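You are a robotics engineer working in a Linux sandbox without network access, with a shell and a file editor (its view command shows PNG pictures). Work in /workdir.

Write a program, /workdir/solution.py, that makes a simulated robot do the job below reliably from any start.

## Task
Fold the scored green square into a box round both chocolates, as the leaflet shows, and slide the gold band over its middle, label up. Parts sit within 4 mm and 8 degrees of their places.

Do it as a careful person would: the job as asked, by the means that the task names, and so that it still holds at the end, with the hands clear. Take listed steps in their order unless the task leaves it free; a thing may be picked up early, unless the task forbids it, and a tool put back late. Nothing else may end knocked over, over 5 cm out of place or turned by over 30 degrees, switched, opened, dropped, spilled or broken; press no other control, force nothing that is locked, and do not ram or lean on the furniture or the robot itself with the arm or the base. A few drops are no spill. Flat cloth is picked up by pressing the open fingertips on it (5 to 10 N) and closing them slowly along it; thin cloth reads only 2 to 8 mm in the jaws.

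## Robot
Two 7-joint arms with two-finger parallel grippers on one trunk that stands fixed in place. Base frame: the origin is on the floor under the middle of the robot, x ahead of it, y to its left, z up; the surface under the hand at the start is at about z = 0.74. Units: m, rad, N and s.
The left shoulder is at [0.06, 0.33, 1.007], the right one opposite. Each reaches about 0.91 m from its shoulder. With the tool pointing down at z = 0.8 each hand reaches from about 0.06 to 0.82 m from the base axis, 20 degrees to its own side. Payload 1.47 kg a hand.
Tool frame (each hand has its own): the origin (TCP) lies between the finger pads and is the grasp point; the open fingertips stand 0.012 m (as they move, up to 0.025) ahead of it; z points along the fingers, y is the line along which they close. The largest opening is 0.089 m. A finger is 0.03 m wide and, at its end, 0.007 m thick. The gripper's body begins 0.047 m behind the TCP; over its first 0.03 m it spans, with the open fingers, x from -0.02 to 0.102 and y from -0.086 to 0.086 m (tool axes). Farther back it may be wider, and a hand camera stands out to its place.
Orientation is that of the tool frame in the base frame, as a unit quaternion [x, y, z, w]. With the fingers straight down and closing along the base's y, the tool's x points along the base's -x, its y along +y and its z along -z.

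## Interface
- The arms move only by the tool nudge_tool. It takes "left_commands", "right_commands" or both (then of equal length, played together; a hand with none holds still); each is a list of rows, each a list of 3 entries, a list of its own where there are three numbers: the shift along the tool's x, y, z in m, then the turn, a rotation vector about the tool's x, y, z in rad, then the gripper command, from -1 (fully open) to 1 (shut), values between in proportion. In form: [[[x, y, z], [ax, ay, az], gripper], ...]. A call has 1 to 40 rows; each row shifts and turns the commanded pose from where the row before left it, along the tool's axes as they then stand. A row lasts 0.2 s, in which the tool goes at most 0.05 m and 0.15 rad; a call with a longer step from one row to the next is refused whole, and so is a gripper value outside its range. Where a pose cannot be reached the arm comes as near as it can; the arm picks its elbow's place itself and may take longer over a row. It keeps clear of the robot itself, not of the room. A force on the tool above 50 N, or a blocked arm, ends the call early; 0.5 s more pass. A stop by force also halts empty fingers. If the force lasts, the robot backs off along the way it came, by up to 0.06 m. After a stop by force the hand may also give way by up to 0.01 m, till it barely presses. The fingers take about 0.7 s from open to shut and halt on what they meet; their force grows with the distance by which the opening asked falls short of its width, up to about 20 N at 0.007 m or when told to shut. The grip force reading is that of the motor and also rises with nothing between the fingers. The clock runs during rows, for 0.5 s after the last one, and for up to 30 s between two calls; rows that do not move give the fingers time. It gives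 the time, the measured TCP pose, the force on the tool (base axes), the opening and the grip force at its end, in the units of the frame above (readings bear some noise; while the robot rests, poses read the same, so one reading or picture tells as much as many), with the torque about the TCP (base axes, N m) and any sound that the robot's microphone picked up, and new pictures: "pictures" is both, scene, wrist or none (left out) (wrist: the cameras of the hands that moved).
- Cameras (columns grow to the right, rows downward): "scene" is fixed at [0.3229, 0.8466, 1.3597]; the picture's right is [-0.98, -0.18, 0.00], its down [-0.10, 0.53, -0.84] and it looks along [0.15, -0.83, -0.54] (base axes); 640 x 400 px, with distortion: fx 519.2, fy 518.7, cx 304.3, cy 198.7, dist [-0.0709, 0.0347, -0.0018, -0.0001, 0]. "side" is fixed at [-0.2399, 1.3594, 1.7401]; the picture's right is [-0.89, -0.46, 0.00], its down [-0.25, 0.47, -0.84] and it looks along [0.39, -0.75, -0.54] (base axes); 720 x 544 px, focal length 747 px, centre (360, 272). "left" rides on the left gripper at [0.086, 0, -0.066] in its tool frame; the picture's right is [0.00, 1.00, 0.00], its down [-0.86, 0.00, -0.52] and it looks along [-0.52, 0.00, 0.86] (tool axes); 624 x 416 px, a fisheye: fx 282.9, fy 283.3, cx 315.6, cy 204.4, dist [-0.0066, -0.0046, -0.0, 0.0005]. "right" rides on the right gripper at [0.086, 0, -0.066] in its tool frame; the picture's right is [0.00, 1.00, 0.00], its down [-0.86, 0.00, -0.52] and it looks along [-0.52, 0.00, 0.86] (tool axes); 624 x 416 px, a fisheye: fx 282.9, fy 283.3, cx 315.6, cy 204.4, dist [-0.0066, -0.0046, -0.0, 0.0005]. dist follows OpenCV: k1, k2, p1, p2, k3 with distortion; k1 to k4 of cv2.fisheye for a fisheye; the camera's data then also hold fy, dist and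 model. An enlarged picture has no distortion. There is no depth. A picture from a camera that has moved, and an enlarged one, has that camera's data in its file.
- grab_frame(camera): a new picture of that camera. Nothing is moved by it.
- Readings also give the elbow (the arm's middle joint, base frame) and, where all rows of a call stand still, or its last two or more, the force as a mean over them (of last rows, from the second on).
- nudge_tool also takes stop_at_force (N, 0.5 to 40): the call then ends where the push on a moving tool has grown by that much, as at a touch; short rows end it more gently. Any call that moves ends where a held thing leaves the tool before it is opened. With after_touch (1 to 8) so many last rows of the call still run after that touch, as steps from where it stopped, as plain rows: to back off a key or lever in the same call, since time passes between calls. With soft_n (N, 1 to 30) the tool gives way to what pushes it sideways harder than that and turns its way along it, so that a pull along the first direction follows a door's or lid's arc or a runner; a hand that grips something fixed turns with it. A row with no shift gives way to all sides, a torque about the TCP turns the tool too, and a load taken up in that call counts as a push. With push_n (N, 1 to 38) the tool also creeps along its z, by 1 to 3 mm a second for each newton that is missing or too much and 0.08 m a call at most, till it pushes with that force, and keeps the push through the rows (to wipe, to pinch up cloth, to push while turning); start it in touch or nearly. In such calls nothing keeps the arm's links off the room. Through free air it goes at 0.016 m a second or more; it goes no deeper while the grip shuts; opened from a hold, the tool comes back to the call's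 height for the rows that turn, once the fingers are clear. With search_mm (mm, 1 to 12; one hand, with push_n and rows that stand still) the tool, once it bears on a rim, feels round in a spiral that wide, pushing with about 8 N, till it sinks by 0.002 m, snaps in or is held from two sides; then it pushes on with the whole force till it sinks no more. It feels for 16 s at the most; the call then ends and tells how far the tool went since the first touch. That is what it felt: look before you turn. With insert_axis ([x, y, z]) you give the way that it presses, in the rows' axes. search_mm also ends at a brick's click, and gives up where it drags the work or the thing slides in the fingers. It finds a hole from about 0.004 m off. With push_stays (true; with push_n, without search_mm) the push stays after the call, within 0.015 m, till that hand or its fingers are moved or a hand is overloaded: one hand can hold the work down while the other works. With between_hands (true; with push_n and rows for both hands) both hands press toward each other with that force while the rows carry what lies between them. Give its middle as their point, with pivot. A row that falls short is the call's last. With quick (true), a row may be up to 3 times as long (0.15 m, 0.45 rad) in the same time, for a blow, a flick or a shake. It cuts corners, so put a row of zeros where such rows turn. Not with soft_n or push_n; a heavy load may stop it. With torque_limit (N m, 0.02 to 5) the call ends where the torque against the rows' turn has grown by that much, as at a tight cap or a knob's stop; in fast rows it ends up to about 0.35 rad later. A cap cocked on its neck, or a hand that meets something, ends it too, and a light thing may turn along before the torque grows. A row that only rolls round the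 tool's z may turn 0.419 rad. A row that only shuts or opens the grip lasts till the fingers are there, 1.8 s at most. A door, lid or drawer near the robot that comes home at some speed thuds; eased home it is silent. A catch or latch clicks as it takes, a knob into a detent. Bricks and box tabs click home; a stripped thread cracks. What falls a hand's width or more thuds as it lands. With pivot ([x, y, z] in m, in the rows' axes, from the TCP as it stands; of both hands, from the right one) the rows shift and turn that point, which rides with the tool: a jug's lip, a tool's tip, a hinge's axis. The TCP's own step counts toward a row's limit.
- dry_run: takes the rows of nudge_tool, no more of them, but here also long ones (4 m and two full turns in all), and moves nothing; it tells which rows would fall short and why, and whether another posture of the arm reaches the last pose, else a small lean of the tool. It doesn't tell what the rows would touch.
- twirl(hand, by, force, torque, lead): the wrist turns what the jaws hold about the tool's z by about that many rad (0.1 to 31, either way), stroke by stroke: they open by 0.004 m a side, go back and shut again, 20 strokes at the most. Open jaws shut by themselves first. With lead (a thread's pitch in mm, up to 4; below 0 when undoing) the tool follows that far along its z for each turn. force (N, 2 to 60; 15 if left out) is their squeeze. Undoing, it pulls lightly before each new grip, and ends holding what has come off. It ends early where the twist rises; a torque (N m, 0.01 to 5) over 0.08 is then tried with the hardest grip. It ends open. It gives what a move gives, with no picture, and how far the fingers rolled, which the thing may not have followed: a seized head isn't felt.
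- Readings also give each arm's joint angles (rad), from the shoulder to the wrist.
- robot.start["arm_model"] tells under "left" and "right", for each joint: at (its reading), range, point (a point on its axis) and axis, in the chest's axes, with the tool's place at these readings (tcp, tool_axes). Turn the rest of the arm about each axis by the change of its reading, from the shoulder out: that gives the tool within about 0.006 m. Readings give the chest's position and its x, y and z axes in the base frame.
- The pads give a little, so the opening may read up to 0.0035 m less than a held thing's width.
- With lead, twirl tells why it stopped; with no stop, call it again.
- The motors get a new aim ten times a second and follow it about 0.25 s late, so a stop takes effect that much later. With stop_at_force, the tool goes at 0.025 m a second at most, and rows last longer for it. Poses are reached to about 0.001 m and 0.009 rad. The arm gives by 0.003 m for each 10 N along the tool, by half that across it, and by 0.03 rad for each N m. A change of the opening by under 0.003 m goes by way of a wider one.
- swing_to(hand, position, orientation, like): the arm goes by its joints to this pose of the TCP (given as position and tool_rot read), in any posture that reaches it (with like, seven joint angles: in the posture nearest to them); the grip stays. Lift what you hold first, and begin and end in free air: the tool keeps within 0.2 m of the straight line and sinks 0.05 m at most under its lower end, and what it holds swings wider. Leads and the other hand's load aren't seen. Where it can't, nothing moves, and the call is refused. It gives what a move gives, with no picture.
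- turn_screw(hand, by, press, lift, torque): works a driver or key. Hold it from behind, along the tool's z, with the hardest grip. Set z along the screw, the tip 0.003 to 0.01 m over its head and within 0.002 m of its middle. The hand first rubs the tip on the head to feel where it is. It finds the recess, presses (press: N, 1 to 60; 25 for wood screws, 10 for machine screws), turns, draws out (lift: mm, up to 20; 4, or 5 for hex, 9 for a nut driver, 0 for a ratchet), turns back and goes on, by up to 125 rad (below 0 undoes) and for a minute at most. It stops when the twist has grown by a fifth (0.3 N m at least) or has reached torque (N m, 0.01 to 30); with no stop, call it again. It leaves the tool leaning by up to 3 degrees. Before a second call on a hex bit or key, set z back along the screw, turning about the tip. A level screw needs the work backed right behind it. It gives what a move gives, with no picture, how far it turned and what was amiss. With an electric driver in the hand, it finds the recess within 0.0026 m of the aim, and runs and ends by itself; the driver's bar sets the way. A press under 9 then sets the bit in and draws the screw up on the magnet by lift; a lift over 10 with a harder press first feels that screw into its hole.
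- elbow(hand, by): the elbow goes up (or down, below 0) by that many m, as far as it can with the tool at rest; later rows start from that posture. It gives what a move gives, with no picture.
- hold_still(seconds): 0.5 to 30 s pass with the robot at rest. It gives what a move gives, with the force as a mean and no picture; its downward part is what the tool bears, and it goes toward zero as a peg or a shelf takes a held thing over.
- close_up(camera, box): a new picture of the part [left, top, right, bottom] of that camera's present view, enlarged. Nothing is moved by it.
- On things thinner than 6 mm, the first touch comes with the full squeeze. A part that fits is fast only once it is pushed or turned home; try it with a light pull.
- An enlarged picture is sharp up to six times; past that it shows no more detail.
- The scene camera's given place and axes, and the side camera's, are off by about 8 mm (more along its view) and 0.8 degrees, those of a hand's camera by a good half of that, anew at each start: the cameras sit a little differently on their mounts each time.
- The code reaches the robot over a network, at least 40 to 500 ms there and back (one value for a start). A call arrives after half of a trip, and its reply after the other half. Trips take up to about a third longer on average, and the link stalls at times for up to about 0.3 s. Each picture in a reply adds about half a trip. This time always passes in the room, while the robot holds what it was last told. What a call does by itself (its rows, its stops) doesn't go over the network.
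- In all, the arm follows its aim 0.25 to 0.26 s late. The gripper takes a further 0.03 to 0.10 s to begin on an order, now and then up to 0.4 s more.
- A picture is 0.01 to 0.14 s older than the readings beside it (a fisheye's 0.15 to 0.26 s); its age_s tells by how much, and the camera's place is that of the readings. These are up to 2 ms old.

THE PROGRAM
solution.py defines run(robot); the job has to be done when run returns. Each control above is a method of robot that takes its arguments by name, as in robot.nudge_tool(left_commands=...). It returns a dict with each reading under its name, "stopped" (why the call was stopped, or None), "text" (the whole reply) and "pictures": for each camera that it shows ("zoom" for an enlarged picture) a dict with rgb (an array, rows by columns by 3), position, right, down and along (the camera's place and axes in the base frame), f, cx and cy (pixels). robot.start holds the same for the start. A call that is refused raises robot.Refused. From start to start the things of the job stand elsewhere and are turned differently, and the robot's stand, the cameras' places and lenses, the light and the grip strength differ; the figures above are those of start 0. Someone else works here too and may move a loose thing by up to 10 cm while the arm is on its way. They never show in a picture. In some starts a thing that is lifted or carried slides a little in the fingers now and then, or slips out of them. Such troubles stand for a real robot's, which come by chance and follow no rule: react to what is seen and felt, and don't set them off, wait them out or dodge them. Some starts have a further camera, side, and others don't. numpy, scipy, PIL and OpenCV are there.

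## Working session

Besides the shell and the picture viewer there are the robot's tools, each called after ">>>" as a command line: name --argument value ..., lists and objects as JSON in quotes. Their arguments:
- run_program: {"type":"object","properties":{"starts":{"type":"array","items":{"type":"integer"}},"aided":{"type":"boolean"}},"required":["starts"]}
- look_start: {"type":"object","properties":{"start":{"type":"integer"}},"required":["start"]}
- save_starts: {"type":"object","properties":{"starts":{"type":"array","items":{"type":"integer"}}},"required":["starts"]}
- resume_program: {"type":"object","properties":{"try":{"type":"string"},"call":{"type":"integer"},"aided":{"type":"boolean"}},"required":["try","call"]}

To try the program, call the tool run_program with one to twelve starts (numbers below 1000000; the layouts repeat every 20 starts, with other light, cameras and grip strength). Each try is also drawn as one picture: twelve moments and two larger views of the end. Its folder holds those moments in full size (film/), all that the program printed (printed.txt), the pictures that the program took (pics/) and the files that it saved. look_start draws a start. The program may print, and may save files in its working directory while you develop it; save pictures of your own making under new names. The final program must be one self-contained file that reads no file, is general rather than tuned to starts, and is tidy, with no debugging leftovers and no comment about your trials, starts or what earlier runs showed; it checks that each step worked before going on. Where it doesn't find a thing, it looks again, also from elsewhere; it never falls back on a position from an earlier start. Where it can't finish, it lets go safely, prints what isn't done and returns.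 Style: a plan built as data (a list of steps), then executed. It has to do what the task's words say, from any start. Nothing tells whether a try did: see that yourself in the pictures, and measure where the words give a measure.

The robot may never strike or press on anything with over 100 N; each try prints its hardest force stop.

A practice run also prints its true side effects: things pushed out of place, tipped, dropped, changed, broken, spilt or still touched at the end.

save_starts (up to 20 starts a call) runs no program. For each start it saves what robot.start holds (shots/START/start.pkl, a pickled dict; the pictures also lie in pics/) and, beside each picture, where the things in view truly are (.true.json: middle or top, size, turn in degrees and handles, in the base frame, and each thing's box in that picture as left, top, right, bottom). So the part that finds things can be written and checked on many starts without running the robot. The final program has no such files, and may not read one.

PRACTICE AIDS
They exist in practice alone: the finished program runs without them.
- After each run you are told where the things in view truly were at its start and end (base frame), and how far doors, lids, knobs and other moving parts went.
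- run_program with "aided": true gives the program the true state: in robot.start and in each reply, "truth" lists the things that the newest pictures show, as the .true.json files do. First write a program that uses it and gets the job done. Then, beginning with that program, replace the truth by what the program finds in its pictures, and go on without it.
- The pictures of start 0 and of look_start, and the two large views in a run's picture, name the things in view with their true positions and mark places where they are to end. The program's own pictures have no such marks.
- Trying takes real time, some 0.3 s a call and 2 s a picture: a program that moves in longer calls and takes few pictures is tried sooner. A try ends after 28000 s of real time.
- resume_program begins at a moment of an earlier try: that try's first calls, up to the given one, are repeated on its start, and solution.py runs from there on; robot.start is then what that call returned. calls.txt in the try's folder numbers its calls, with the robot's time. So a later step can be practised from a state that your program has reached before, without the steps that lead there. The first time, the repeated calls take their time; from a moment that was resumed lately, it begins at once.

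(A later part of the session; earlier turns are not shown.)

```bash
cd /workdir; wc -l src/*.py; cat dev/b.sh; cat src/g_close.py
```

```text
   62 src/a_head.py
  220 src/b_vision.py
  196 src/c_arms.py
  144 src/d_eyes.py
  297 src/e_job.py
  116 src/f_fold.py
  345 src/g_close.py
   54 src/h_plan.py
 1434 total
#!/bin/bash
# b.sh [final]
cd /workdir; if [ "$1" = final ]; then cat src/[a-h]_*.py > solution.py; else cat src/[a-h]_*.py dev/dbg.py "$@" > solution.py; fi; python3 -m py_compile solution.py && echo built; python3 -m pyflakes solution.py 2>/dev/null | head
    # ------------------------------------------------------------ closing the box
    # Nothing holds the walls but the band, so from here on one hand clamps the long walls.

    def poker(self, s):
        """Waypoints for the lower corner of the shut fingers, on the box's centre line."""
        card = self.frame(s)
        return lambda x, z, tilt: at(card(x, 0, z), lean(card.x, tilt), FINGER_CORNER, 0)

    def crease_end_point(self, s, overfold):
        """Push the end wall up, lay its point on the chocolate and draw it back, which folds it further."""
        arms, tip = self.arms, self.poker(s)
        arms.travel(s, tip(125, 70, 35), tip(118, 3, 35))
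        arms.travel(s, tip(72.5, 3, 35), tip(72, 17, 38), tip(69, 30, 40), tip(59, 34, 42), step=5)
        arms.move(s, *[tip(50 + 19 * cos(a), 27.2 + 19 * sin(a), 42) for a in (135, 150, 165, 180, 192)], step=3)
        arms.press({s: -UP}, 2)
        arms.move(s, arms.by(s, self.frame(s).x * overfold), step=2)
        arms.press({s: -UP}, 2)
        arms.wait(6)

    def leave_end_point(self, s):
        tip = self.poker(s)
        self.arms.travel(s, tip(27, 45, 42), tip(35, 65, 42), step=6)
        self.arms.travel(s, tip(110, 90, 45))

    def clamp(self, s, force, sidle):
        """Grip both long walls at this hand's end. Where they still gape, take in one and then the other."""
        arms, card = self.arms, self.frame(s)

        def tips(x, y, z, yaw=0):
            return at(card(x, y, z), turn(UP, yaw) * lean(card.x, 52), vec(0, 0, finger_reach(64)))
        arms.jaws(s, OPEN)
        arms.travel(s, tips(110, 0, 90), *([tips(70, 7, 28, 14), tips(58, 7, 17, 14)] if sidle else [tips(62, 0, 34)]))
        arms.travel(s, *[tips(45, 7, 16, 14), tips(45, -7, 16, 14), tips(34, -7, 16)] * sidle, tips(33, 0, 19),
                    step=5, swivel=0.06, stop_at_force=12)
        arms.move(s, Way(width=68, rows=3))
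        if not arms.squeeze(s, 64.5, force, 62) or arms.width(s) > 67.5:
            raise Amiss('the fingers do not hold the long walls')
        self.clamping.add(s)

    def unclamp(self, s):
        out = self.frame(s).x
        self.clamping.discard(s)
        self.arms.move(s, Way(width=OPEN, rows=5))
        self.arms.travel(s, self.arms.by(s, out * 30 + UP * 20), self.arms.by(s, out * 90 + UP * 70), step=15)

    def close_left_end(self):
        """The left hand folds its end in and holds it there, till the long walls pinch it."""
        arms = self.arms
        for s in SIDES:
            self.stand_by(s)
        self.look(1, -1)
        tip = self.poker(-1)
        arms.travel(-1, tip(60, 80, 54), tip(27, 30, 54))
        arms.move(-1, tip(26, 21, 54), step=3, stop_at_force=5)
        arms.press({-1: -UP}, 5)
        self.look(-1)
        self.crease_end_point(1, 5.5)
        arms.move(1, arms.by(1, UP * 2), arms.by(1, UP * 2 - self.frame(1).x * 11), step=2)
        arms.press({1: -UP}, 4)
        arms.travel(-1, tip(32, 40, 54), tip(80, 85, 52))
        folded = {('end wall', 1): 95, ('end point', 1): 97, ('tab', 1, 1): 90, ('tab', 1, -1): 90}
        self.look(-1, expect=folded)
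        self.clamp(-1, 8.5, sidle=True)
        self.leave_end_point(1)
        folded |= {('end point', 1): 65} | {('side wall', k): 91.5 for k in SIDES} | {('tab', -1, k): 90 for k in SIDES}
        self.folds['end point', 1] = 65
        self.look(1, -1, expect=folded)
        if self.fold_of('end wall', 1) < 88 or min(self.fold_of('side wall', k) for k in SIDES) < 85:
            raise Amiss('the long walls do not hold the left end in')
        self.folds |= folded

    def close_right_end(self):
        """The left hand takes the clamp over, lightly, so that the right end can still be pushed in."""
        arms = self.arms
        if 1 not in self.clamping:
            self.clamp(1, 6, sidle=False)
        if -1 in self.clamping:
            self.unclamp(-1)
        self.look(-1)
        self.crease_end_point(-1, 1)
        self.leave_end_point(-1)
        tip, folded = self.poker(-1), {('end wall', -1): 95}
        self.folds |= {('end point', -1): 65, ('end wall', -1): 83}
        arms.travel(-1, tip(110, 7, 35))
        arms.travel(-1, tip(73, 7, 35), step=5)
        for force in (5, 7, 9, 11):
            arms.press({-1: -self.frame(-1).x}, force)
            self.look(1, -1, expect=folded)
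            if self.fold_of('end wall', -1) > 93:
                break
        arms.jaws(1, arms.aim[1].width - 3.2, wait=3)
        arms.travel(-1, tip(110, 20, 35), tip(110, 90, 45))
        self.look(1, -1, expect=folded)
        if self.fold_of('end wall', -1) < 88:
            arms.jaws(1, arms.aim[1].width + 3.2, wait=3)
            raise Amiss('the right end does not stay in')
        self.folds |= folded

    def fold_long_points(self):
        """One finger lays the first point down and the other brings the second over it; both then press."""
        arms, card = self.arms, self.frame(-1)

        def fingers(first, second, z, rows=1):
            part = vec(FINGER_CORNER[0], 0, finger_reach(second - first))
            return at(card(15, (first + second) / 2, z), lean(card.x, 55), part, second - first, rows)
        arms.jaws(-1, 85)
        arms.travel(-1, fingers(-42, 43, 95), fingers(-42, 43, 47))
        arms.travel(-1, fingers(-28, 57, 48), fingers(-18, 67, 45), fingers(-12, 73, 41), fingers(-10, 75, 39), step=4)
        arms.move(-1, fingers(-10, 21, 39, 12), pause(3))
        arms.move(-1, fingers(-10, 21, 28.5), step=2, stop_at_force=12)
        arms.press({-1: -UP}, 8)
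        arms.wait(20)
        arms.travel(-1, fingers(-10, 21, 45), step=3)
        arms.travel(-1, fingers(-10, 21, 80), at(card(110, 0, 90), lean(card.x, 45), FINGER_CORNER))
        folded = {('side point', 1): 55, ('side point', -1): 47}
        photos = self.look(1, -1, expect=folded)
        if np.mean([self.eyes.bare_share(photo, self.frame(-photo.side)(CHOCOLATE_PLACE, 0, 10)) for photo in photos]) > 0.2:
            raise Amiss('the long points do not stay over the chocolates')
        self.folds |= folded

    # ------------------------------------------------------------ the band

    def see_band(self, photos):
        band, agree = self.eyes.track_band(photos, self.band)
        if agree < 0.75:
            raise Amiss('the band is no longer where it was seen, label up')
        self.band = band

    def carry_band(self, goal, out):
        """Take the band from above and stand it at the goal, with its hole along out."""
        arms, part = self.arms, vec(0, 0, finger_reach(BAND_SIZE[1]) - 6)
        side = nearest_half_turn(self.band[3], 260)
        tilt = np.interp(self.band[0], [450, 520], [0, 30]) * max(cos(side - 190), 0)

        def over_band():
            return lean(heading(nearest_half_turn(self.band[3], side)), tilt)
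        arms.jaws(-1, OPEN)
        photos = [self.go_and_gaze(-1, self.band[:3], over_band(), 230)]
        self.see_band(photos)
        tool = over_band()
        arms.travel(-1, at(self.band[:3] + UP * 70, tool, part), at(self.band[:3] + UP * 45, tool, part), step=20)
        self.see_band(photos + [arms.photo(-1)])
        arms.travel(-1, at(self.band[:3], over_band(), part), step=3, stop_at_force=5)
        if not arms.squeeze(-1, BAND_SIZE[1], 14, 67):
            raise Amiss('the fingers missed the band')
        tool = lean(out, tilt)
        arms.travel(-1, arms.by(-1, UP * 60), step=20)
        arms.travel(-1, at(goal + out * 15 + UP * 80, tool, part), at(goal + UP * 32, tool, part), step=20)
        if not arms.holds(-1, 67):
            raise Amiss('the band slipped out of the fingers')
        self.set_down(-1, at(goal + UP * (BAND_SIZE[2] / 2 - 1), tool, part), width=OPEN)
        self.band = vec(*arms.where(-1, part), np.degrees(np.arctan2(out[1], out[0])), 0, 0)
        arms.travel(-1, arms.by(-1, UP * 50))

    def band_on_box(self):
        """Measure the band where the box shows through it; give its middle in the right hand's axes of the box."""
        def shape(state):
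            faces = band_shape(state)
            return faces[:-1] + [(panel, 0) for panel, _ in card_shape(self.card)] + [faces[0], faces[-1]]
        photos = [self.arms.photo(s) for s in SIDES]
        band, _ = self.eyes.track_band(photos, self.band, (15, 15, 1, 4, 1, 1), shape)
        self.look(photos=photos, screen=band_shape(band))
        band, agree = self.eyes.track_band(photos, band, (4, 4, 1, 4, 1, 1), shape)
        if agree < 0.6:
            raise Amiss('the band is not round the box, label up')
        self.band = band
        return self.frame(-1).local(band[:3])

    def grip_band(self):
        """Take the standing band by its sides, leaning away from the box; give how it sits in the hand."""
        arms, part = self.arms, vec(0, 0, finger_reach(BAND_SIZE[1]))
        out = heading(nearest_half_turn(self.band[3], self.card[2] + 180))
        middle, tool = self.band[:3] + out * 2 + UP * 0.7, lean(out, 55)
        arms.travel(-1, at(middle + out * 50 + UP * 42, tool, part, OPEN))
        arms.travel(-1, at(middle, tool, part), step=5, stop_at_force=8)
        if not arms.squeeze(-1, BAND_SIZE[1], 17, 67):
            raise Amiss('the fingers missed the band')
        place, tool = arms.pose(-1)
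        return tool.inv().apply(self.band[:3] - place) * (1, 0, 1)

    def present_band(self):
        """Stand the band before the box's end, in the fingers; give a maker of waypoints along the box."""
        arms, card = self.arms, self.frame(-1)
        if np.linalg.norm(card.local(self.band[:3])[:2] - (135, 0)) > 25 or abs(nearest_half_turn(self.band[3] - self.card[2], 0)) > 15:
            self.carry_band(card(135, 0, 0), card.x)
        self.stand_by(-1)
        photos = [self.gaze(-1, self.band[:3], lean(card.x, tilt), 210) for tilt in (20, 55)]
        self.see_band(photos)
        part = self.grip_band()
        arms.travel(-1, arms.by(-1, UP * 8), step=4)
        arms.travel(-1, at(card(90, 0, 26), lean(card.x, 55), part), step=15)
        photos = self.look(1, -1)
        self.band = vec(*arms.where(-1, part), self.card[2], 0, 0)
        band, agree = self.eyes.track_band(photos[1:], self.band, (2, 2, 1, 1, 3, 0))
        if agree < 0.7 or not arms.holds(-1, 67):
            raise Amiss('the band slipped in the fingers')
        place, tool = arms.pose(-1)
        part, card = tool.inv().apply(band[:3] - place) * (1, 0, 1), self.frame(-1)
        level = band_turn(vec(0, 0, 0, band[3], 0, 0)) * band_turn(band).inv() if abs(band[4]) > 4 else Rot.identity()

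        def along(x, lift=0, aside=0, rows=1):
            skew = np.interp(x, [20, 35], [0, -7])
            y = aside + np.interp(x, [32, 58], [0, 13]) * sin(skew)
            return at(card(x, y, floor + lift), turn(UP, skew) * level * lean(card.x, 55), part, rows=rows)
        floor = BAND_SIZE[2] / 2
        arms.travel(-1, along(70, 8), along(68, 2), step=10)
        arms.press({-1: -UP}, 2)
        floor += arms.aim[-1].place[2] - along(68).place[2]
        return along

    def push_band(self, *ways):
        """Move the band along the box; give the force against it."""
        self.arms.move(-1, *ways, pause(2), step=3, slack=30)
        return self.arms.force(-1) @ self.frame(-1).x

    def slide_band(self):
        """Lift the box a little and pass the band over it, skewed at first so that it meets one point at a time."""
        arms, along = self.arms, self.present_band()
        resting_height = arms.pose(1)[0][2] - self.card[3]

        def lift_box(height):
            arms.shift_exactly({1: UP * (resting_height + height - arms.pose(1)[0][2])}, 0.3)
            self.card[3] = height

        def enter(height, aside):
            self.push_band(along(68, 0, aside))
            lift_box(height)
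            return self.push_band(along(53, 0, aside)) < 4.5

        def advance(x):
            return self.push_band(*[along(x + ahead, lift, rows=2) for ahead in (4, 2, 0) for lift in (0.5, 3.5)]) < 20
        entered = any(enter(*way) for way in ((3.2, 0), (4.5, 0), (3.2, 1.5), (3.2, -1.5), (2, 0)))
        lift_box(3.2)
        if not entered or not all(map(advance, range(48, -1, -6))):
            self.push_band(*[along(42, 2), along(56)] * entered, along(135))
            lift_box(0)
            raise Amiss('the band catches on the box')
        self.push_band(along(0))
        lift_box(0.8)
        self.folds |= {(name, s): angle for name, angle in (('side point', 85), ('end point', 83)) for s in SIDES}
        self.band = vec(*self.frame(-1)(0, 0, BAND_SIZE[2] / 2), self.card[2], 0, 0)

    def release_band(self):
        """Ease the push off, so that neither hand springs forward, and let go."""
        arms, out = self.arms, self.frame(-1).x
        for _ in range(5):
            push = self.push_band()
            if abs(push) < 1.5:
                break
            self.push_band(arms.by(-1, out * np.clip(push, -8, 8)))
        arms.move(-1, Way(width=OPEN, rows=4))
        arms.move(-1, arms.by(-1, out * 80 + UP * 70), step=15)

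    def centre_band(self):
        """Bring the band to the middle of the box, with a new grip if it has slid, and see that it stays there."""
        arms = self.arms
        off = self.band_on_box() * (1, 1, 0)
        if arms.holds(-1, 67) and np.linalg.norm(off) > 7:
            self.release_band()
            off = self.band_on_box() * (1, 1, 0)
        if not arms.holds(-1, 67):
            self.grip_band()
        for _ in range(TRIES):
            if np.linalg.norm(off) < 1.2:
                break
            shift = -off @ self.frame(-1).axes
            arms.shift_exactly({-1: shift}, 0.5, against=1)
            self.band[:3] += shift
            off = self.band_on_box() * (1, 1, 0)
        self.release_band()
        if np.linalg.norm(self.band_on_box()[:2]) > 2.8:
            raise Amiss('the band does not stay on the middle of the box')

    def square_the_ends(self):
        """Press both end points down, push them home under the long points and ease the walls back upright."""
        arms, tips = self.arms, {s: self.poker(s) for s in SIDES}
        out = {s: self.frame(s).x for s in SIDES}
        arms.move_both({s: [tips[s](70, 80, 42), tips[s](38, 45, 42)] for s in SIDES})
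        arms.move_both({s: [tips[s](38, 28.5, 42)] for s in SIDES}, step=4, stop_at_force=8)
        arms.press({s: -UP for s in SIDES}, 3)
        arms.move_both({s: [arms.by(s, -out[s] * 4), pause(2)] for s in SIDES}, step=1.5)
        arms.shift_exactly({s: out[s] * 1.9 for s in SIDES}, 0.4)
        arms.move_both({s: [arms.by(s, UP * 12)] for s in SIDES}, step=3)
        arms.move_both({s: [tips[s](110, 90, 45)] for s in SIDES})

    def finish(self):
        self.band_on_box()
        self.square_the_ends()
        self.folds |= {('end wall', s): 92.5 for s in SIDES} | {('end point', s): 85 for s in SIDES}
        off = np.linalg.norm(self.band_on_box()[:2])
        walls = [self.fold_of(kind, s) for kind in ('end wall', 'side wall') for s in SIDES]
        if not all(86 < wall < 95.5 for wall in walls):
            raise Amiss('the walls do not stand square')
        if off > 4:
            raise Amiss('the band is off the middle of the box')
        for s in SIDES:
            self.arms.travel(s, self.rise(s), Way(Frame(*SPOT, s)(190, 0, 190)))

    # ------------------------------------------------------------ after a mishap

    def let_go(self, s):
        """Stand down whatever the hand holds, free the box, and draw back."""
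        arms = self.arms
        if s in self.clamping:
            self.unclamp(s)
        elif arms.holds(s, 30):
            height = arms.pose(s)[0][2] - TABLE
            if height > 60 and np.linalg.norm(arms.pose(s)[0][:2] - SPOT[:2]) < 170:
                arms.move(s, Way(Frame(*SPOT, s)(190, 0, height)))
            arms.move(s, arms.by(s, -UP * max(height - 40, 0)), step=4, stop_at_force=3)
            self.set_down(s, arms.by(s, UP * (TABLE + 18 - arms.aim[s].place[2])), width=min(arms.width(s) + 15, OPEN))
        place, tool = arms.pose(s)
        if place[2] < TABLE + 110:
            back = -tool.apply(UP)
            arms.move(s, arms.by(s, UP * 8 + back * 25), arms.by(s, UP * 60 + back * 80), step=12)

    def start_afresh(self):
        """Both hands let go, and everything is looked for anew."""
        for s in SIDES:
            self.let_go(s)
        self.find_card()
        if self.band is not None:
            self.find_loose_things()

    def free_right_hand(self):
        """The left hand keeps the box shut."""
        if self.clamping != {-1}:
            self.let_go(-1)
        else:
            self.let_go(1)

    def find_band_again(self):
        """The left hand keeps the box shut, while the right one looks for the band."""
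        self.let_go(-1)
        self.look_round(0, (-1,))
        self.stand_by(-1)
        self.photos.append(self.arms.photo(-1))
        band = self.eyes.search_band(self.photos)
        if band is None:
            raise Amiss('the gold band is not in sight, label up')
        self.band = band

    def carry_on(self):
        """Nothing needs undoing."""
```

```bash
cd /workdir; cat src/h_plan.py src/a_head.py src/c_arms.py
```

```text
# ---------------------------------------------------------------- the plan

Step = namedtuple('Step', 'name action arguments remedy')
PLAN = [
    Step('find the green square', Job.get_ready, (), Job.carry_on),
    Step('true the right camera', Job.calibrate, (-1,), Job.start_afresh),
    Step('true the left camera', Job.calibrate, (1,), Job.start_afresh),
    Step('find the chocolates and the band', Job.find_loose_things, (), Job.start_afresh),
    Step('clear the work place', Job.clear_work_place, (), Job.start_afresh),
    Step('bring the card to the work place', Job.bring_card, (), Job.start_afresh),
    Step('fold the left tabs', Job.fold_tabs, (1,), Job.start_afresh),
    Step('fold the right tabs', Job.fold_tabs, (-1,), Job.start_afresh),
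    Step('raise the right short wall', Job.raise_end_wall, (-1,), Job.start_afresh),
    Step('raise the left short wall', Job.raise_end_wall, (1,), Job.start_afresh),
    Step('raise the far long wall', Job.raise_side_wall, (1,), Job.start_afresh),
    Step('raise the near long wall', Job.raise_side_wall, (-1,), Job.start_afresh),
    Step('lay in the first chocolate', Job.pack_chocolate, (-1,), Job.start_afresh),
    Step('lay in the second chocolate', Job.pack_chocolate, (1,), Job.start_afresh),
    Step('fold in the left short point', Job.close_left_end, (), Job.start_afresh),
    Step('fold in the right short point', Job.close_right_end, (), Job.free_right_hand),
    Step('fold over the long points', Job.fold_long_points, (), Job.free_right_hand),
    Step('slide the band on', Job.slide_band, (), Job.find_band_again),
    Step('centre the band', Job.centre_band, (), Job.carry_on),
    Step('let go of the box', Job.let_go, (1,), Job.carry_on),
    Step('square the ends and check the box', Job.finish, (), Job.carry_on),
]


def attempt(job, step):
    """Do a step, with its remedy before each new try; tell whether it worked."""
    for number in range(TRIES + 1):
        try:
            if number:
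                step.remedy(job)
            step.action(job, *step.arguments)
            return True
        except (Amiss, job.arms.robot.Refused) as trouble:
            print(f'{step.name}: {trouble}')
    return False


def run(robot):
    job = Job(robot)
    for number, step in enumerate(PLAN):
        if not attempt(job, step):
            for s in (-1, 1):
                try:
                    job.let_go(s)
                except (Amiss, robot.Refused) as trouble:
                    print(f'letting go: {trouble}')
            print('Not done:', '; '.join(rest.name for rest in PLAN[number:]))
            return
    print('The box is folded round both chocolates, with the band on its middle.')
"""Fold the scored green square into a box round two chocolates and slide the gold band over it.

Lengths are in mm and angles in degrees throughout; they are converted where the robot is called.
Everything is found with the two hand cameras, by fitting the outlines of known shapes to the pictures.
"""
from collections import namedtuple

import cv2
import numpy as np
from scipy.optimize import least_squares
from scipy.spatial.transform import Rotation as Rot

TABLE = 740.0
UP = np.array([0.0, 0.0, 1.0])
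HAND = {1: 'left', -1: 'right'}
SIDES = (1, -1)


class Amiss(Exception):
    """A step has not come out as it should."""


def vec(*values):
    return np.array(values, float)


def cos(angle):
    return np.cos(np.radians(angle))


def sin(angle):
    return np.sin(np.radians(angle))


def heading(angle):
    return vec(cos(angle), sin(angle), 0)


def turn(axis, angle):
    return Rot.from_rotvec(np.asarray(axis, float) * np.radians(angle))


def nearest_half_turn(angle, near):
    """The angle, give or take half turns, that lies nearest to another."""
    return (angle - near + 90) % 180 - 90 + near


class Frame:
    """Level axes on the table; side -1 turns them by half a turn."""

    def __init__(self, x, y, yaw, side=1):
        self.origin = vec(x, y, TABLE)
        self.x = heading(yaw) * side
        self.y = np.cross(UP, self.x)
        self.axes = np.array([self.x, self.y, UP])

    def __call__(self, x, y, z):
        return self.origin + vec(x, y, z) @ self.axes

    def local(self, point):
        return (point - self.origin) @ self.axes.T


# ---------------------------------------------------------------- arms

Way = namedtuple('Way', 'place tool width rows', defaults=(None, None, None, 1))
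OPEN = 89
SHOULDER = {1: vec(60, 330, 1007), -1: vec(60, -330, 1007)}
WRIST = vec(0, 0, -247)
ELBOW_LIMIT = -385
FINGER_CORNER = vec(-15, 0, finger_reach(0))
POSTURES = {
    (1, 'reach in'): [-0.4, 0.3, 0, 2.2, 1.1, 1.1, -2.7], (-1, 'reach in'): [0.8, 0.6, 0, 1.6, 1.3, 0.7, -2.2],
    (1, 'end'): [-0.4, 0.1, 0, 2.3, 0.6, 0.9, 0.9], (-1, 'end'): [0.8, 0.5, 0, 1.7, 0.5, 0.8, 1.8],
    (1, 'side'): [0, 0.4, 0, 1.8, 0.1, 1.3, 0.2], (-1, 'side'): [1.0, 0.5, 0, 1.7, -0.5, 0.9, -1.7]}


def lean(out, tilt, camera_under=False):
    """The tool pointing down and leaning back toward a level direction, its camera on top or underneath."""
    x = out if camera_under else -out
    return turn(np.cross(UP, out), tilt) * Rot.from_matrix(np.array([x, np.cross(-UP, x), -UP]).T)


def at(point, tool, part, width=None, rows=1):
    """The waypoint that brings a part of the hand, given in its own axes, to a point."""
    return Way(point - tool.apply(part), tool, width, rows)


def cramp(s, way):
    """By how much a waypoint brings the wrist nearer to the shoulder than the arm can well fold."""
    return max(265 - np.linalg.norm(way.place + way.tool.apply(WRIST) - SHOULDER[s]), 0)


def pause(rows):
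    return Way(rows=rows)


class Arms:
    """Both arms, commanded by waypoints in the base frame. Side 1 is the left one and -1 the right one."""

    def __init__(self, robot):
        self.robot, self.reading = robot, robot.start
        self.aim = {s: Way(*self.pose(s), min(self.width(s), OPEN)) for s in SIDES}

    def pose(self, s):
        return np.array(self.reading[HAND[s] + '_position']) * 1000, Rot.from_quat(self.reading[HAND[s] + '_tool_rot'])

    def where(self, s, part):
        place, tool = self.pose(s)
        return place + tool.apply(part)

    def width(self, s):
        return self.reading[HAND[s] + '_width'] * 1000

    def force(self, s):
        return np.array(self.reading[HAND[s] + '_contact_force'])

    def grip_force(self, s):
        return self.reading[HAND[s] + '_finger_force']

    def by(self, s, shift, rows=1):
        return Way(self.aim[s].place + shift, rows=rows)

    def forget_aim(self, s):
        self.aim[s] = Way(*self.pose(s), self.aim[s].width)

    def spread_out(self, s, ways, step, swivel):
        """Waypoints cut into poses that lie one row apart."""
        last, poses = self.aim[s], []
        for way in ways:
            way = Way(*[old if new is None else new for old, new in zip(last, way)])
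            change = (last.tool.inv() * way.tool).as_rotvec()
            count = int(np.ceil(max(way.rows, np.linalg.norm(way.place - last.place) / step, np.linalg.norm(change) / swivel)))
            poses += [Way(last.place + (way.place - last.place) * share, last.tool * Rot.from_rotvec(change * share),
                          last.width + (way.width - last.width) * share) for share in np.arange(1, count + 1) / count]
            last = way
        return poses

    def rows(self, s, poses):
        rows = []
        for pose in poses:
            last, self.aim[s] = self.aim[s], pose
            rows.append([(last.tool.inv().apply(pose.place - last.place) / 1000).tolist(),
                         (last.tool.inv() * pose.tool).as_rotvec().tolist(), float(np.clip(1 - 2 * pose.width / OPEN, -1, 1))])
        return rows

    def move_both(self, ways, step=30, swivel=0.12, slack=7, **options):
        """Follow each side's waypoints; tell whether the hands arrived, to within the slack."""
        paths = {s: self.spread_out(s, ways[s], step, swivel) for s in ways}
        length = max(map(len, paths.values()))
        paths = {s: path + path[-1:] * (length - len(path)) for s, path in paths.items()}
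        for first in range(0, length, 40):
            commands = {HAND[s] + '_commands': self.rows(s, path[first:first + 40]) for s, path in paths.items()}
            self.reading = self.robot.nudge_tool(**commands, **options)
            astray = [s for s in paths if self.reading['stopped'] or np.linalg.norm(self.pose(s)[0] - self.aim[s].place) > slack
                      or (self.pose(s)[1].inv() * self.aim[s].tool).magnitude() > slack / 140]
            for s in astray:
                self.forget_aim(s)
            if 'held thing left' in (self.reading['stopped'] or ''):
                s = astray[0]
                done = np.argmin([np.linalg.norm(pose.place - self.aim[s].place) for pose in paths[s]])
                return self.move_both({s: path[done:] for s, path in paths.items()}, step, swivel, slack, **options)
            self.tuck_elbow()
            if astray:
                return False
        return True

    def tuck_elbow(self):
        """The right elbow stays off the wall beside the table."""
        if self.reading['right_elbow'][1] * 1000 < ELBOW_LIMIT and self.reading['right_elbow'][2] < 1.28:
            self.reading = {**self.robot.elbow(hand='right', by=0.1), 'stopped': self.reading['stopped']}

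    def move(self, s, *ways, **options):
        return self.move_both({s: ways}, **options)

    def travel(self, s, *ways, **options):
        """A move that has to arrive."""
        if not self.move(s, *ways, **options):
            raise Amiss(f'the {HAND[s]} hand did not get through ({self.reading["stopped"] or "out of reach"})')

    def jaws(self, s, width, wait=0):
        self.move(s, Way(width=width), *[pause(wait)] * (wait > 0))

    def solve(self, s, place, tool, seed):
        """Joint angles near the seed that reach a pose, with the elbow on top and the right one a little inward."""
        model = self.robot.start['arm_model'][HAND[s]]
        chest = np.array(self.robot.start['chest position'])

        def residual(angles):
            turned, shift, joints = np.eye(3), chest, []
            for zero, point, axis, angle in zip(model['at'], model['point'], model['axis'], angles):
                joints.append(turned @ point + shift)
                turned = turned @ cv2.Rodrigues(np.multiply(axis, angle - zero))[0]
                shift = joints[-1] - turned @ point
            twist = cv2.Rodrigues(turned @ np.transpose(model['tool_axes']) @ tool.as_matrix().T)[0].ravel()
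            outward = min(joints[3][1] + 0.315, 0)
            return np.concatenate([(turned @ model['tcp'] + shift - place / 1000) * 5, twist, [outward], 0.02 * (angles - seed)])
        low, high = np.transpose(model['range'])
        return least_squares(residual, np.clip(seed, low + 0.05, high - 0.05), bounds=(low, high)).x

    def swing(self, s, place, tool, posture):
        """Go by the joints into a named posture; 'down' is for a hand that hangs or leans a little."""
        if posture == 'down':
            arm = complex(*(place - SHOULDER[s])[:2])
            seed = [-s * np.angle(arm), 0, 0, 2, 0, 1, s * np.angle(complex(*tool.as_matrix()[:2, 0]) / arm)]
        else:
            seed = POSTURES[s, posture]
        self.reading = self.robot.swing_to(hand=HAND[s], position=(place / 1000).tolist(), orientation=tool.as_quat().tolist(),
                                           like=self.solve(s, place, tool, np.array(seed)).tolist())
        self.forget_aim(s)
        if np.linalg.norm(self.aim[s].place - place) > 10:
            raise Amiss(f'the {HAND[s]} arm did not get into its posture')

    def press(self, directions, force, tries=8):
        """Creep on along each side's direction till it pushes with about this force; tell whether it does."""
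        self.move_both({s: [pause(3)] for s in directions})
        for _ in range(tries):
            lack = {s: force + self.force(s) @ direction for s, direction in directions.items()}
            if max(lack.values()) < 0.2 * force:
                return True
            self.move_both({s: [self.by(s, direction * np.clip(0.38 * lack[s], 0, 1.8)), pause(3)]
                            for s, direction in directions.items()})
        return False

    def shift_exactly(self, shifts, within, against=None):
        """Small shifts, made good by the readings where the joints stick, or where the hand pushed against gives way."""
        def place(s):
            return self.pose(s)[0] - (self.pose(against)[0] if against else 0)
        goals = {s: place(s) + shift for s, shift in shifts.items()}
        along = {s: shift / max(np.linalg.norm(shift), 1e-9) for s, shift in shifts.items()}
        for _ in range(7 if against else 4):
            lack = {s: (goals[s] - place(s)) @ along[s] for s in shifts}
            if max(map(abs, lack.values())) < within or max(np.linalg.norm(self.force(s)) for s in shifts) > 18:
                return
            self.move_both({s: [self.by(s, along[s] * (1 if against else 0.8) * lack[s] * (abs(lack[s]) > within)), pause(3)]
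                            for s in shifts}, step=4, slack=25)

    def squeeze(self, s, width, force, least):
        """Shut on something of about this width; tell whether something at least so wide is held."""
        ask = width - force / 2.9
        for _ in range(3):
            self.jaws(s, ask, wait=3)
            if self.grip_force(s) > 0.7 * force or self.width(s) < least:
                break
            ask = min(ask - 0.5, self.width(s) - force / 2.9)
        return self.holds(s, least)

    def holds(self, s, least):
        return self.width(s) > max(least, self.aim[s].width + 0.6) and self.grip_force(s) > 1.5

    def wait(self, seconds):
        self.reading = self.robot.hold_still(seconds=seconds)

    def photo(self, s):
        self.wait(0.5)
        picture = self.robot.grab_frame(camera=HAND[s])['pictures'][HAND[s]]
        return Photo(s, picture, (*self.pose(-s), self.width(-s)))
```

```bash
cd /workdir; cat src/e_job.py src/f_fold.py
```

```text
# ---------------------------------------------------------------- the job

SPOT = (415, 305, 100)
HOME = {1: vec(390, 560, 990), -1: vec(420, -250, 1000)}
LOOKOUTS = {-1: [(HOME[-1], 12), (vec(440, -120, 990), 31), (vec(440, 20, 990), 31)],
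            1: [(HOME[1], 31), (vec(440, 270, 990), 31)]}
CALIBRATION_LOOKS = [(0, 52, 0, 240), (45, 30, 0, 320), (20, 10, 50, 200), (20, 10, -50, 200), (0, 40, 0, 190)]
CAMERA, GAZE = vec(86, 0, -66), vec(-sin(20), 0, cos(20))
CHOCOLATE_LEAN, CHOCOLATE_PLACE = 36, 21.5
TRIES = 3


def own_side(s, toward_robot=0):
    """The level direction from the work toward a hand's own side."""
    return heading(SPOT[2] + s * toward_robot) * s


def resting(s):
    return lean(own_side(s, 10), LOOKOUTS[s][0][1])


def gazing(point, tool, distance):
    """The waypoint from which a hand's camera looks at a point."""
    return at(point, tool, CAMERA + GAZE * distance)


def in_the_way(point, card, margin):
    """Whether a thing lies where the card will be drawn along, or where the hands will work on it."""
    x, y, _ = Frame(*SPOT).local(point)
    path = np.linalg.norm(np.linspace(card[:2], SPOT[:2], 20) - point[:2], axis=1)
    return (np.hypot(x, y) < 140 + margin or (abs(x) < 185 + margin and abs(y) < 50 + margin)
            or path.min() < min(100 + margin, path[0] - 10))


class Job:
    """What is known of the things, and the moves that the plan is made of."""

    def __init__(self, robot):
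        self.arms, self.eyes = Arms(robot), Eyes()
        self.folds = dict(zip(HINGES, FLAT))
        self.card = self.band = None
        self.loose, self.photos = [], []
        self.packed, self.clamping = set(), set()
        self.settled = dict.fromkeys(SIDES)

    # ------------------------------------------------------------ getting about

    def frame(self, s):
        """The card's axes, turned so that this side's hand is toward +x."""
        return Frame(*self.card[:3], s)

    def rise(self, s, height=170):
        place = self.arms.aim[s].place
        return Way(vec(*place[:2], max(place[2], TABLE + height)))

    def leave_work(self, s):
        """Rise, and if the hand is over the work, go to its own side."""
        arms, spot = self.arms, Frame(*SPOT, s)
        place = self.rise(s).place
        if np.linalg.norm(place[:2] - SPOT[:2]) < 150:
            arms.move(s, self.rise(s, 110), Way(spot(190, 0, place[2] - TABLE)), step=45)
        if not arms.move(s, self.rise(s), step=45) and arms.pose(s)[0][2] < TABLE + 110:
            raise Amiss(f'the {HAND[s]} hand cannot rise')

    def settle(self, s, place, tool, posture='down'):
        """Leave the work, and go by the joints to a pose."""
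        arms = self.arms
        if self.settled[s] is arms.aim[s] and np.allclose(arms.aim[s].place, place, atol=10) and arms.aim[s].tool.approx_equal(tool, 0.05):
            return
        self.leave_work(s)
        try:
            arms.swing(s, place, tool, posture)
        except arms.robot.Refused:
            if -s not in self.clamping:
                self.leave_work(-s)
            arms.move(s, Way((place + HOME[s]) / 2), step=45)
            arms.swing(s, place, tool, posture)
        self.settled[s] = arms.aim[s]

    def go_home(self, s):
        self.settle(s, HOME[s], resting(s))

    def stand_by(self, s, posture='reach in'):
        """Wait beside the work, in the posture for what comes next."""
        spot = Frame(*SPOT, s)
        tool = {'reach in': lean(spot.x, 45), 'end': lean(spot.x, 10, True), 'side': lean(-spot.y, 20, True)}[posture]
        self.settle(s, spot(190, 0, 170), tool, posture)

    # ------------------------------------------------------------ looking

    def gaze(self, s, point, tool, distance):
        self.arms.travel(s, gazing(point, tool, distance), step=45)
        return self.arms.photo(s)

    def go_and_gaze(self, s, point, tool, distance, posture='down'):
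        place = gazing(point, tool, distance).place
        self.settle(s, vec(*place[:2], max(place[2], TABLE + 170)), tool, posture)
        return self.gaze(s, point, tool, distance)

    def look_round(self, shift, sides=(-1, 1)):
        for s in sides[::-1]:
            self.go_home(s)
        self.photos = []
        for s in sides:
            for place, tilt in LOOKOUTS[s]:
                self.arms.travel(s, Way(place + vec(shift, 0, 0), lean(own_side(s, 10), tilt), 0), step=45)
                self.photos.append(self.arms.photo(s))
            self.go_home(s)

    def look(self, *sides, expect=None, screen=(), photos=()):
        """Measure the card. Folds that are expected to have changed are measured freely."""
        expect = expect or {}
        photos = [*photos, *map(self.arms.photo, sides)]
        choices = [list((self.folds | expect).values())] + [list(self.folds.values())] * bool(expect)
        spread = [12 if hinge in expect else 3 for hinge in HINGES]

        def track(place):
            return self.eyes.track_card(photos, [vec(*place[:4], *folds) for folds in choices], spread, screen)
        card = track(self.card)
        if not (self.clamping or screen) and (card is None or np.any(np.abs(card[:3] - self.card[:3]) > (6, 6, 4))):
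            place = self.eyes.search_card(photos, choices[0], self.card[2] + vec(0, 30, -30, 60, -60, 90))
            card = card if place is None else track(place)
        if card is None:
            raise Amiss('the card is not where it was, or not in the shape it should have')
        self.card = card
        return photos

    def fold_of(self, *hinge):
        return self.card[INDEX[hinge]]

    def find_card(self):
        for shift in (0, -70, 50):
            self.look_round(shift)
            yaws = range(10, 190, 30) if self.card is None else self.card[2] + vec(0, 30, -30, 60, -60)
            card = self.eyes.search_card(self.photos, list(self.folds.values()), yaws)
            if card is not None:
                self.card = card
                return
        raise Amiss('the green square is not in sight')

    def get_ready(self):
        self.find_card()

    def calibrate(self, s):
        middle = vec(*self.card[:2], TABLE)

        def look(around, tilt, roll, distance):
            tools = [turn([0, 1, 0], ahead) * lean(own_side(s, around), tilt) * turn(UP, roll) for ahead in range(0, 41, 4)]
            return s, middle, min(tools, key=lambda tool: cramp(s, gazing(middle, tool, distance))), distance
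        first, *rest = [look(*values) for values in CALIBRATION_LOOKS]
        self.arms.jaws(s, 0)
        photos = [self.go_and_gaze(*first, 'reach in')] + [self.gaze(*look) for look in rest]
        self.go_home(s)
        card = self.eyes.calibrate(photos, self.card)
        if card is None:
            raise Amiss(f'the {HAND[s]} camera\'s pictures of the green square do not agree')
        self.card = card

    def find_loose_things(self):
        for shift in (None, 0, -70, 50):
            if shift is not None:
                self.look_round(shift)
            self.band = self.eyes.search_band(self.photos)
            found = self.eyes.search_chocolates(self.photos, self.band)
            self.packed |= {s for s in SIDES for place in found if self.in_its_end(place, s)}
            self.loose = [place for place in found if not any(self.in_its_end(place, s) for s in SIDES)][:2 - len(self.packed)]
            if self.band is not None and len(self.loose) + len(self.packed) == 2:
                return
        raise Amiss('the gold band is not in sight' if self.band is None else 'a chocolate is not in sight')

    def in_box(self, place):
        x, y, _ = self.frame(1).local(place)
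        return abs(x) < 45 and abs(y) < 32

    def in_its_end(self, place, s):
        return np.linalg.norm(self.frame(s).local(place)[:2] - (CHOCOLATE_PLACE, 0)) < 6

    # ------------------------------------------------------------ chocolates

    def clearance(self, place, out):
        """How far open fingers round a chocolate, leaning toward out, stay from the other things."""
        others = [other for other in self.loose if np.linalg.norm(other - place) > 25] + band_parts(self.band)
        offsets = (np.array(others) - place) @ np.array([out, np.cross(UP, out)]).T
        gaps = np.abs([offsets[:, 0] - 13, np.abs(offsets[:, 1]) - 37]).T - (32, 7)
        return np.linalg.norm(gaps.clip(0), axis=1).min() - 20

    def way_to_grasp(self, s, place):
        """The level direction to lean toward over a chocolate: clear of the other things, and easy for the arm."""
        wish = (45 if s > 0 else 65) if place[0] > 560 else 20

        def merit(around):
            out = own_side(s, around)
            look = gazing(place, lean(out, CHOCOLATE_LEAN), 230)
            return min(self.clearance(place, out), 8) - abs(around - wish) / 20 - cramp(s, look)
        return self.frame(s).x if self.in_box(place) else own_side(s, max(range(wish - 75, wish + 31, 15), key=merit))

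    def grasp_chocolate(self, s, place):
        """Pick up the chocolate that was seen at this place; give where it sits in the hand."""
        arms, part = self.arms, vec(-6, 0, finger_reach(38) + 1)
        tool = lean(self.way_to_grasp(s, place), CHOCOLATE_LEAN)
        arms.jaws(s, 46 if self.in_box(place) else 62)
        photos = [self.go_and_gaze(s, place, tool, 230)]
        place, agree = self.eyes.track_chocolate(photos, place)
        if agree < 0.7:
            raise Amiss('the chocolate is no longer where it was seen')
        arms.travel(s, at(place + UP * 60, tool, part), at(place + UP * 32, tool, part), step=20)
        place, agree = self.eyes.track_chocolate(photos + [arms.photo(s)], place)
        if agree < 0.75:
            raise Amiss('the chocolate moved while the hand came down')
        place[2] = np.clip(place[2], TABLE + 9, TABLE + 15)
        if not arms.move(s, at(place + UP * 24, tool, part), at(place, tool, part), step=2, stop_at_force=4):
            if arms.where(s, part)[2] > place[2] + 6:
                raise Amiss('the fingers met something on the way down to the chocolate')
            arms.move(s, arms.by(s, UP * 2))
        arms.move(s, Way(width=46, rows=2))
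        if not arms.squeeze(s, 38.5, 6, 33):
            raise Amiss('the fingers missed the chocolate')
        arms.travel(s, arms.by(s, UP * 85), step=20)
        return part

    def chocolate_in_hand(self, s, part):
        """Look how the chocolate sits in the fingers; give that, and the photo."""
        photo = self.arms.photo(s)
        place, agree = self.eyes.track_chocolate([photo], self.arms.where(s, part), (5, 5, 2))
        if agree < 0.6 or not self.arms.holds(s, 33):
            raise Amiss('the chocolate slipped out of the fingers')
        tcp, tool = self.arms.pose(s)
        return tool.inv().apply(place - tcp) * (1, 0, 1), photo

    def set_down(self, s, *ways, width):
        """Lower what is held till it lands, and let go."""
        self.arms.move(s, *ways, step=1.5, stop_at_force=3)
        self.arms.jaws(s, width, wait=3)

    def free_place(self, near, margin):
        others = [other for other in self.loose + band_parts(self.band) if np.linalg.norm((other - near)[:2]) > 30]
        places = [vec(x, y, TABLE) for x in range(350, 540, 20) for y in range(-200, 120, 20)]
        places = [place for place in places if not in_the_way(place, self.card, margin + 15)
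                  and np.linalg.norm(place[:2] - self.card[:2]) > 125 + margin
                  and all(np.linalg.norm((place - other)[:2]) > 65 + margin for other in others)]
        if not places:
            raise Amiss('there is no free place on the table')
        return min(places, key=lambda place: np.linalg.norm(place[:2] - (430, 30)))

    def move_chocolate_aside(self, index):
        s = 1 if self.loose[index][1] > 150 else -1
        goal = self.free_place(self.loose[index], 20) + UP * 9
        self.go_home(-s)
        part = self.grasp_chocolate(s, self.loose[index])
        tool = lean(own_side(s, 20), CHOCOLATE_LEAN)
        self.arms.travel(s, at(goal + UP * 85, tool, part))
        part, _ = self.chocolate_in_hand(s, part)
        self.arms.travel(s, at(goal + UP * 14, tool, part), step=15)
        self.set_down(s, at(goal, tool, part), width=55)
        self.loose[index] = self.arms.where(s, part)
        self.go_home(s)

    def clear_work_place(self):
        for index, place in enumerate(self.loose):
            if in_the_way(place, self.card, 20):
                self.move_chocolate_aside(index)
        if any(in_the_way(part, self.card, 35) for part in band_parts(self.band)):
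            self.carry_band(self.free_place(self.band[:3], 40), own_side(-1))
            self.go_home(-1)

    def pack_chocolate(self, s):
        """Each hand lays one chocolate into its own end of the box, the left hand the one nearer to it."""
        if s in self.packed:
            return
        def nearest():
            return min(range(len(self.loose)), key=lambda i: -s * self.loose[i][1])
        if np.linalg.norm((self.loose[nearest()] - SHOULDER[s])[:2]) > 740:
            self.move_chocolate_aside(nearest())
        index = nearest()
        self.go_home(-s)
        self.stand_by(s)
        self.look(s)
        part = self.grasp_chocolate(s, self.loose[index])
        card = self.frame(s)
        self.arms.travel(s, at(card(130, 0, 95), lean(card.x, CHOCOLATE_LEAN), part),
                         at(card(75, 0, 85), lean(card.x, CHOCOLATE_LEAN), part))
        part, photo = self.chocolate_in_hand(s, part)
        self.look(photos=[photo])
        card = self.frame(s)
        tool = lean(card.x, CHOCOLATE_LEAN)
        aside = 1.3 * (s < 0)
        self.arms.travel(s, *[at(card(x, aside, z), tool, part) for x, z in ((45, 75), (32, 45), (CHOCOLATE_PLACE, 22))], step=8)
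        self.set_down(s, at(card(CHOCOLATE_PLACE, aside, 10), tool, part), width=43)
        self.arms.travel(s, at(card(26, aside, 24), tool, part), at(card(75, 0, 110), tool, part), step=10)
        photos = self.look(s)
        place, agree = self.eyes.track_chocolate(photos, self.frame(s)(CHOCOLATE_PLACE, 0, 10), (5, 5, 1))
        if agree < 0.6 or not self.in_its_end(place, s):
            raise Amiss('the chocolate does not lie in its end of the box')
        self.packed.add(s)
        del self.loose[index]

    # ------------------------------------------------------------ raising the walls

    def card_is_off(self, distance, angle):
        return np.linalg.norm(self.card[:2] - SPOT[:2]) > distance or abs(self.card[2] - SPOT[2]) > angle

    def bring_card(self):
        """Draw the card to the work place under two fingertips; it follows them with some slip."""
        arms, width, slip = self.arms, 56, 0.22
        tips = vec(0, 0, finger_reach(width))
        if self.folds == dict(zip(HINGES, FLAT)):
            self.card[2] = nearest_half_turn(self.card[2], SPOT[2])
        if not self.card_is_off(8, 3):
            return
        self.go_home(-1)
        self.settle(1, self.frame(1)(0, 0, 200), lean(heading(self.card[2] - 90), 0, True))
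        arms.travel(1, at(self.frame(1)(0, 0, 90), arms.aim[1].tool, tips, width))
        for _ in range(16):
            self.look(1)
            if not self.card_is_off(8, 3):
                return
            shift, swivel = vec(*(SPOT[:2] - self.card[:2]), 0), np.clip(SPOT[2] - self.card[2], -30, 30)
            swivel *= np.linalg.norm(shift) < 110
            shift /= max(1, np.linalg.norm(shift) / 45)
            start = self.frame(1).origin - shift * slip
            tool = lean(heading(self.card[2] - 90 - swivel * slip), 0, True)
            arms.travel(1, at(start + UP * 30, tool, tips, width), at(start + UP * 12, tool, tips))
            arms.move(1, at(start - UP * 0.5, tool, tips), step=3, stop_at_force=8)
            arms.press({1: -UP}, 6)
            arms.move(1, Way(arms.aim[1].place + shift * (1 + 2 * slip), turn(UP, swivel * (1 + 2 * slip)) * tool), step=6, swivel=0.05)
            arms.move(1, Way(arms.aim[1].place + UP * 3, width=width + 6))
            arms.travel(1, arms.by(1, UP * 85))
        raise Amiss('the card does not follow the fingers')

    def pin(self, s, x, y, tilt, worker_posture):
        """One hand pins the card's base down, while the other gets ready to fold."""
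        arms = self.arms
        self.stand_by(s)
        self.look(s)
        if self.card_is_off(20, 10):
            self.bring_card()
            self.stand_by(-s, worker_posture)
            self.stand_by(s)
            self.look(s)
        self.stand_by(-s, worker_posture)
        card = self.frame(s)
        tool = lean(card.x, tilt)
        arms.travel(s, at(card(x + 30, y, 90), tool, FINGER_CORNER, 0), at(card(x, y, 40), tool, FINGER_CORNER),
                    at(card(x, y, 8), tool, FINGER_CORNER))
        arms.move(s, at(card(x, y, -0.3), tool, FINGER_CORNER), step=3)
        pressed = arms.press({s: -UP}, 5)
        self.look(s)
        if not pressed or np.linalg.norm(self.frame(s).local(arms.where(s, FINGER_CORNER)) - (x, y, 0)) > 6:
            raise Amiss('the finger does not pin the card where it should')

    def fold_till(self, s, stroke, hinge, least, expect):
        """Repeat a stroke till the pinning hand's camera shows that the fold has taken."""
        for _ in range(TRIES):
            stroke()
            self.look(-s, expect=expect)
            if self.fold_of(*hinge) >= least:
                self.folds |= expect
                return
        raise Amiss(f'the {hinge[0]} does not stay up')

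    def unpin(self, s):
        self.arms.travel(s, self.arms.by(s, UP * 25), self.arms.by(s, UP * 90 + self.frame(s).x * 40), step=15)

    def tab_stroke(self, s, k):
        """One open finger slides under the tab and lays it well over, since it springs back."""
        card, tilt = self.frame(s), 6 if k > 0 else 20
        tool = turn(np.cross(UP, card.y * k), tilt) * lean(card.x, 0, True)
        part = vec(0, OPEN / 2 * np.sign(tool.apply([0, 1, 0]) @ card.y * k), finger_reach(OPEN))
        low = 2 + 7 * sin(tilt)

        def tip(out, z, rows=1):
            return at(card(62, k * (30.4 + out), z), tool, part, OPEN, rows)
        self.arms.jaws(s, OPEN)
        self.arms.travel(s, tip(28, 50), tip(26, low))
        self.arms.move(s, tip(19.5 - tilt / 20, low), tip(17, 7.5), tip(14, 11.5), tip(9, 14), step=2)
        self.arms.move(s, *[tip(15 * cos(a), 2 + 15 * sin(a)) for a in range(70, 131, 15)], pause(12), step=3)
        self.arms.travel(s, tip(-8, 22), tip(0, 50), step=10)

    def wall_stroke(self, s, kind):
        """The shut fingers lift a flap by its point, then push its wall well over."""
        card = self.frame(s)
        out, edge, reach, over = (card.x, 45, 53.5, 98) if kind == 'end' else (-card.y, 32, 65, 140)

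        def tip(far, z, tilt):
            aside = np.clip(18 - far, 0, 30) * (kind == 'side')
            return at(card(aside, 0, z) + out * (edge + far), lean(out, tilt, True), FINGER_CORNER, 0)
        self.arms.travel(s, tip(reach + 25, 70, 12), tip(reach + 8, 8.5, 12))
        self.arms.move(s, tip(reach - 1, 8.5, 12), tip(reach - 5, 15, 20), tip(reach - 12, 23, 25), step=3)
        arc = [tip(0.5 + 21 * cos(a), 0.8 + 21 * sin(a), 25) for a in np.linspace(85, over, 5)]
        self.arms.move(s, tip(20, 22, 25), *arc, pause(12), step=4)
        self.arms.travel(s, tip(5, 23, 25), tip(35, 26, 25), tip(48, 50, 16), tip(50, 90, 10), step=15)

    def fold_tabs(self, s):
        self.pin(-s, 24, 0, 53, 'end')
        for k in SIDES:
            hinge = ('tab', s, k * s)
            self.fold_till(s, lambda: self.tab_stroke(s, k), hinge, 55, {hinge: 70})
        self.unpin(-s)

    def raise_end_wall(self, s):
        self.pin(-s, *((4, 0, 45) if self.folds['end wall', -s] > 30 else (24, 0, 53)), 'end')
        self.fold_till(s, lambda: self.wall_stroke(s, 'end'), ('end wall', s), 35, {('end wall', s): 50})
        self.unpin(-s)

    def raise_side_wall(self, s):
        self.pin(-s, 12, -16, 42, 'side')
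        expect = {('side wall', -s): 72, ('side point', -s): 3}
        expect |= {('end wall', end): 39 for end in SIDES} | {('tab', end, -s): 81 for end in SIDES}
        self.fold_till(s, lambda: self.wall_stroke(s, 'side'), ('side wall', -s), 60, expect)
        self.unpin(-s)
        self.stand_by(s)
```

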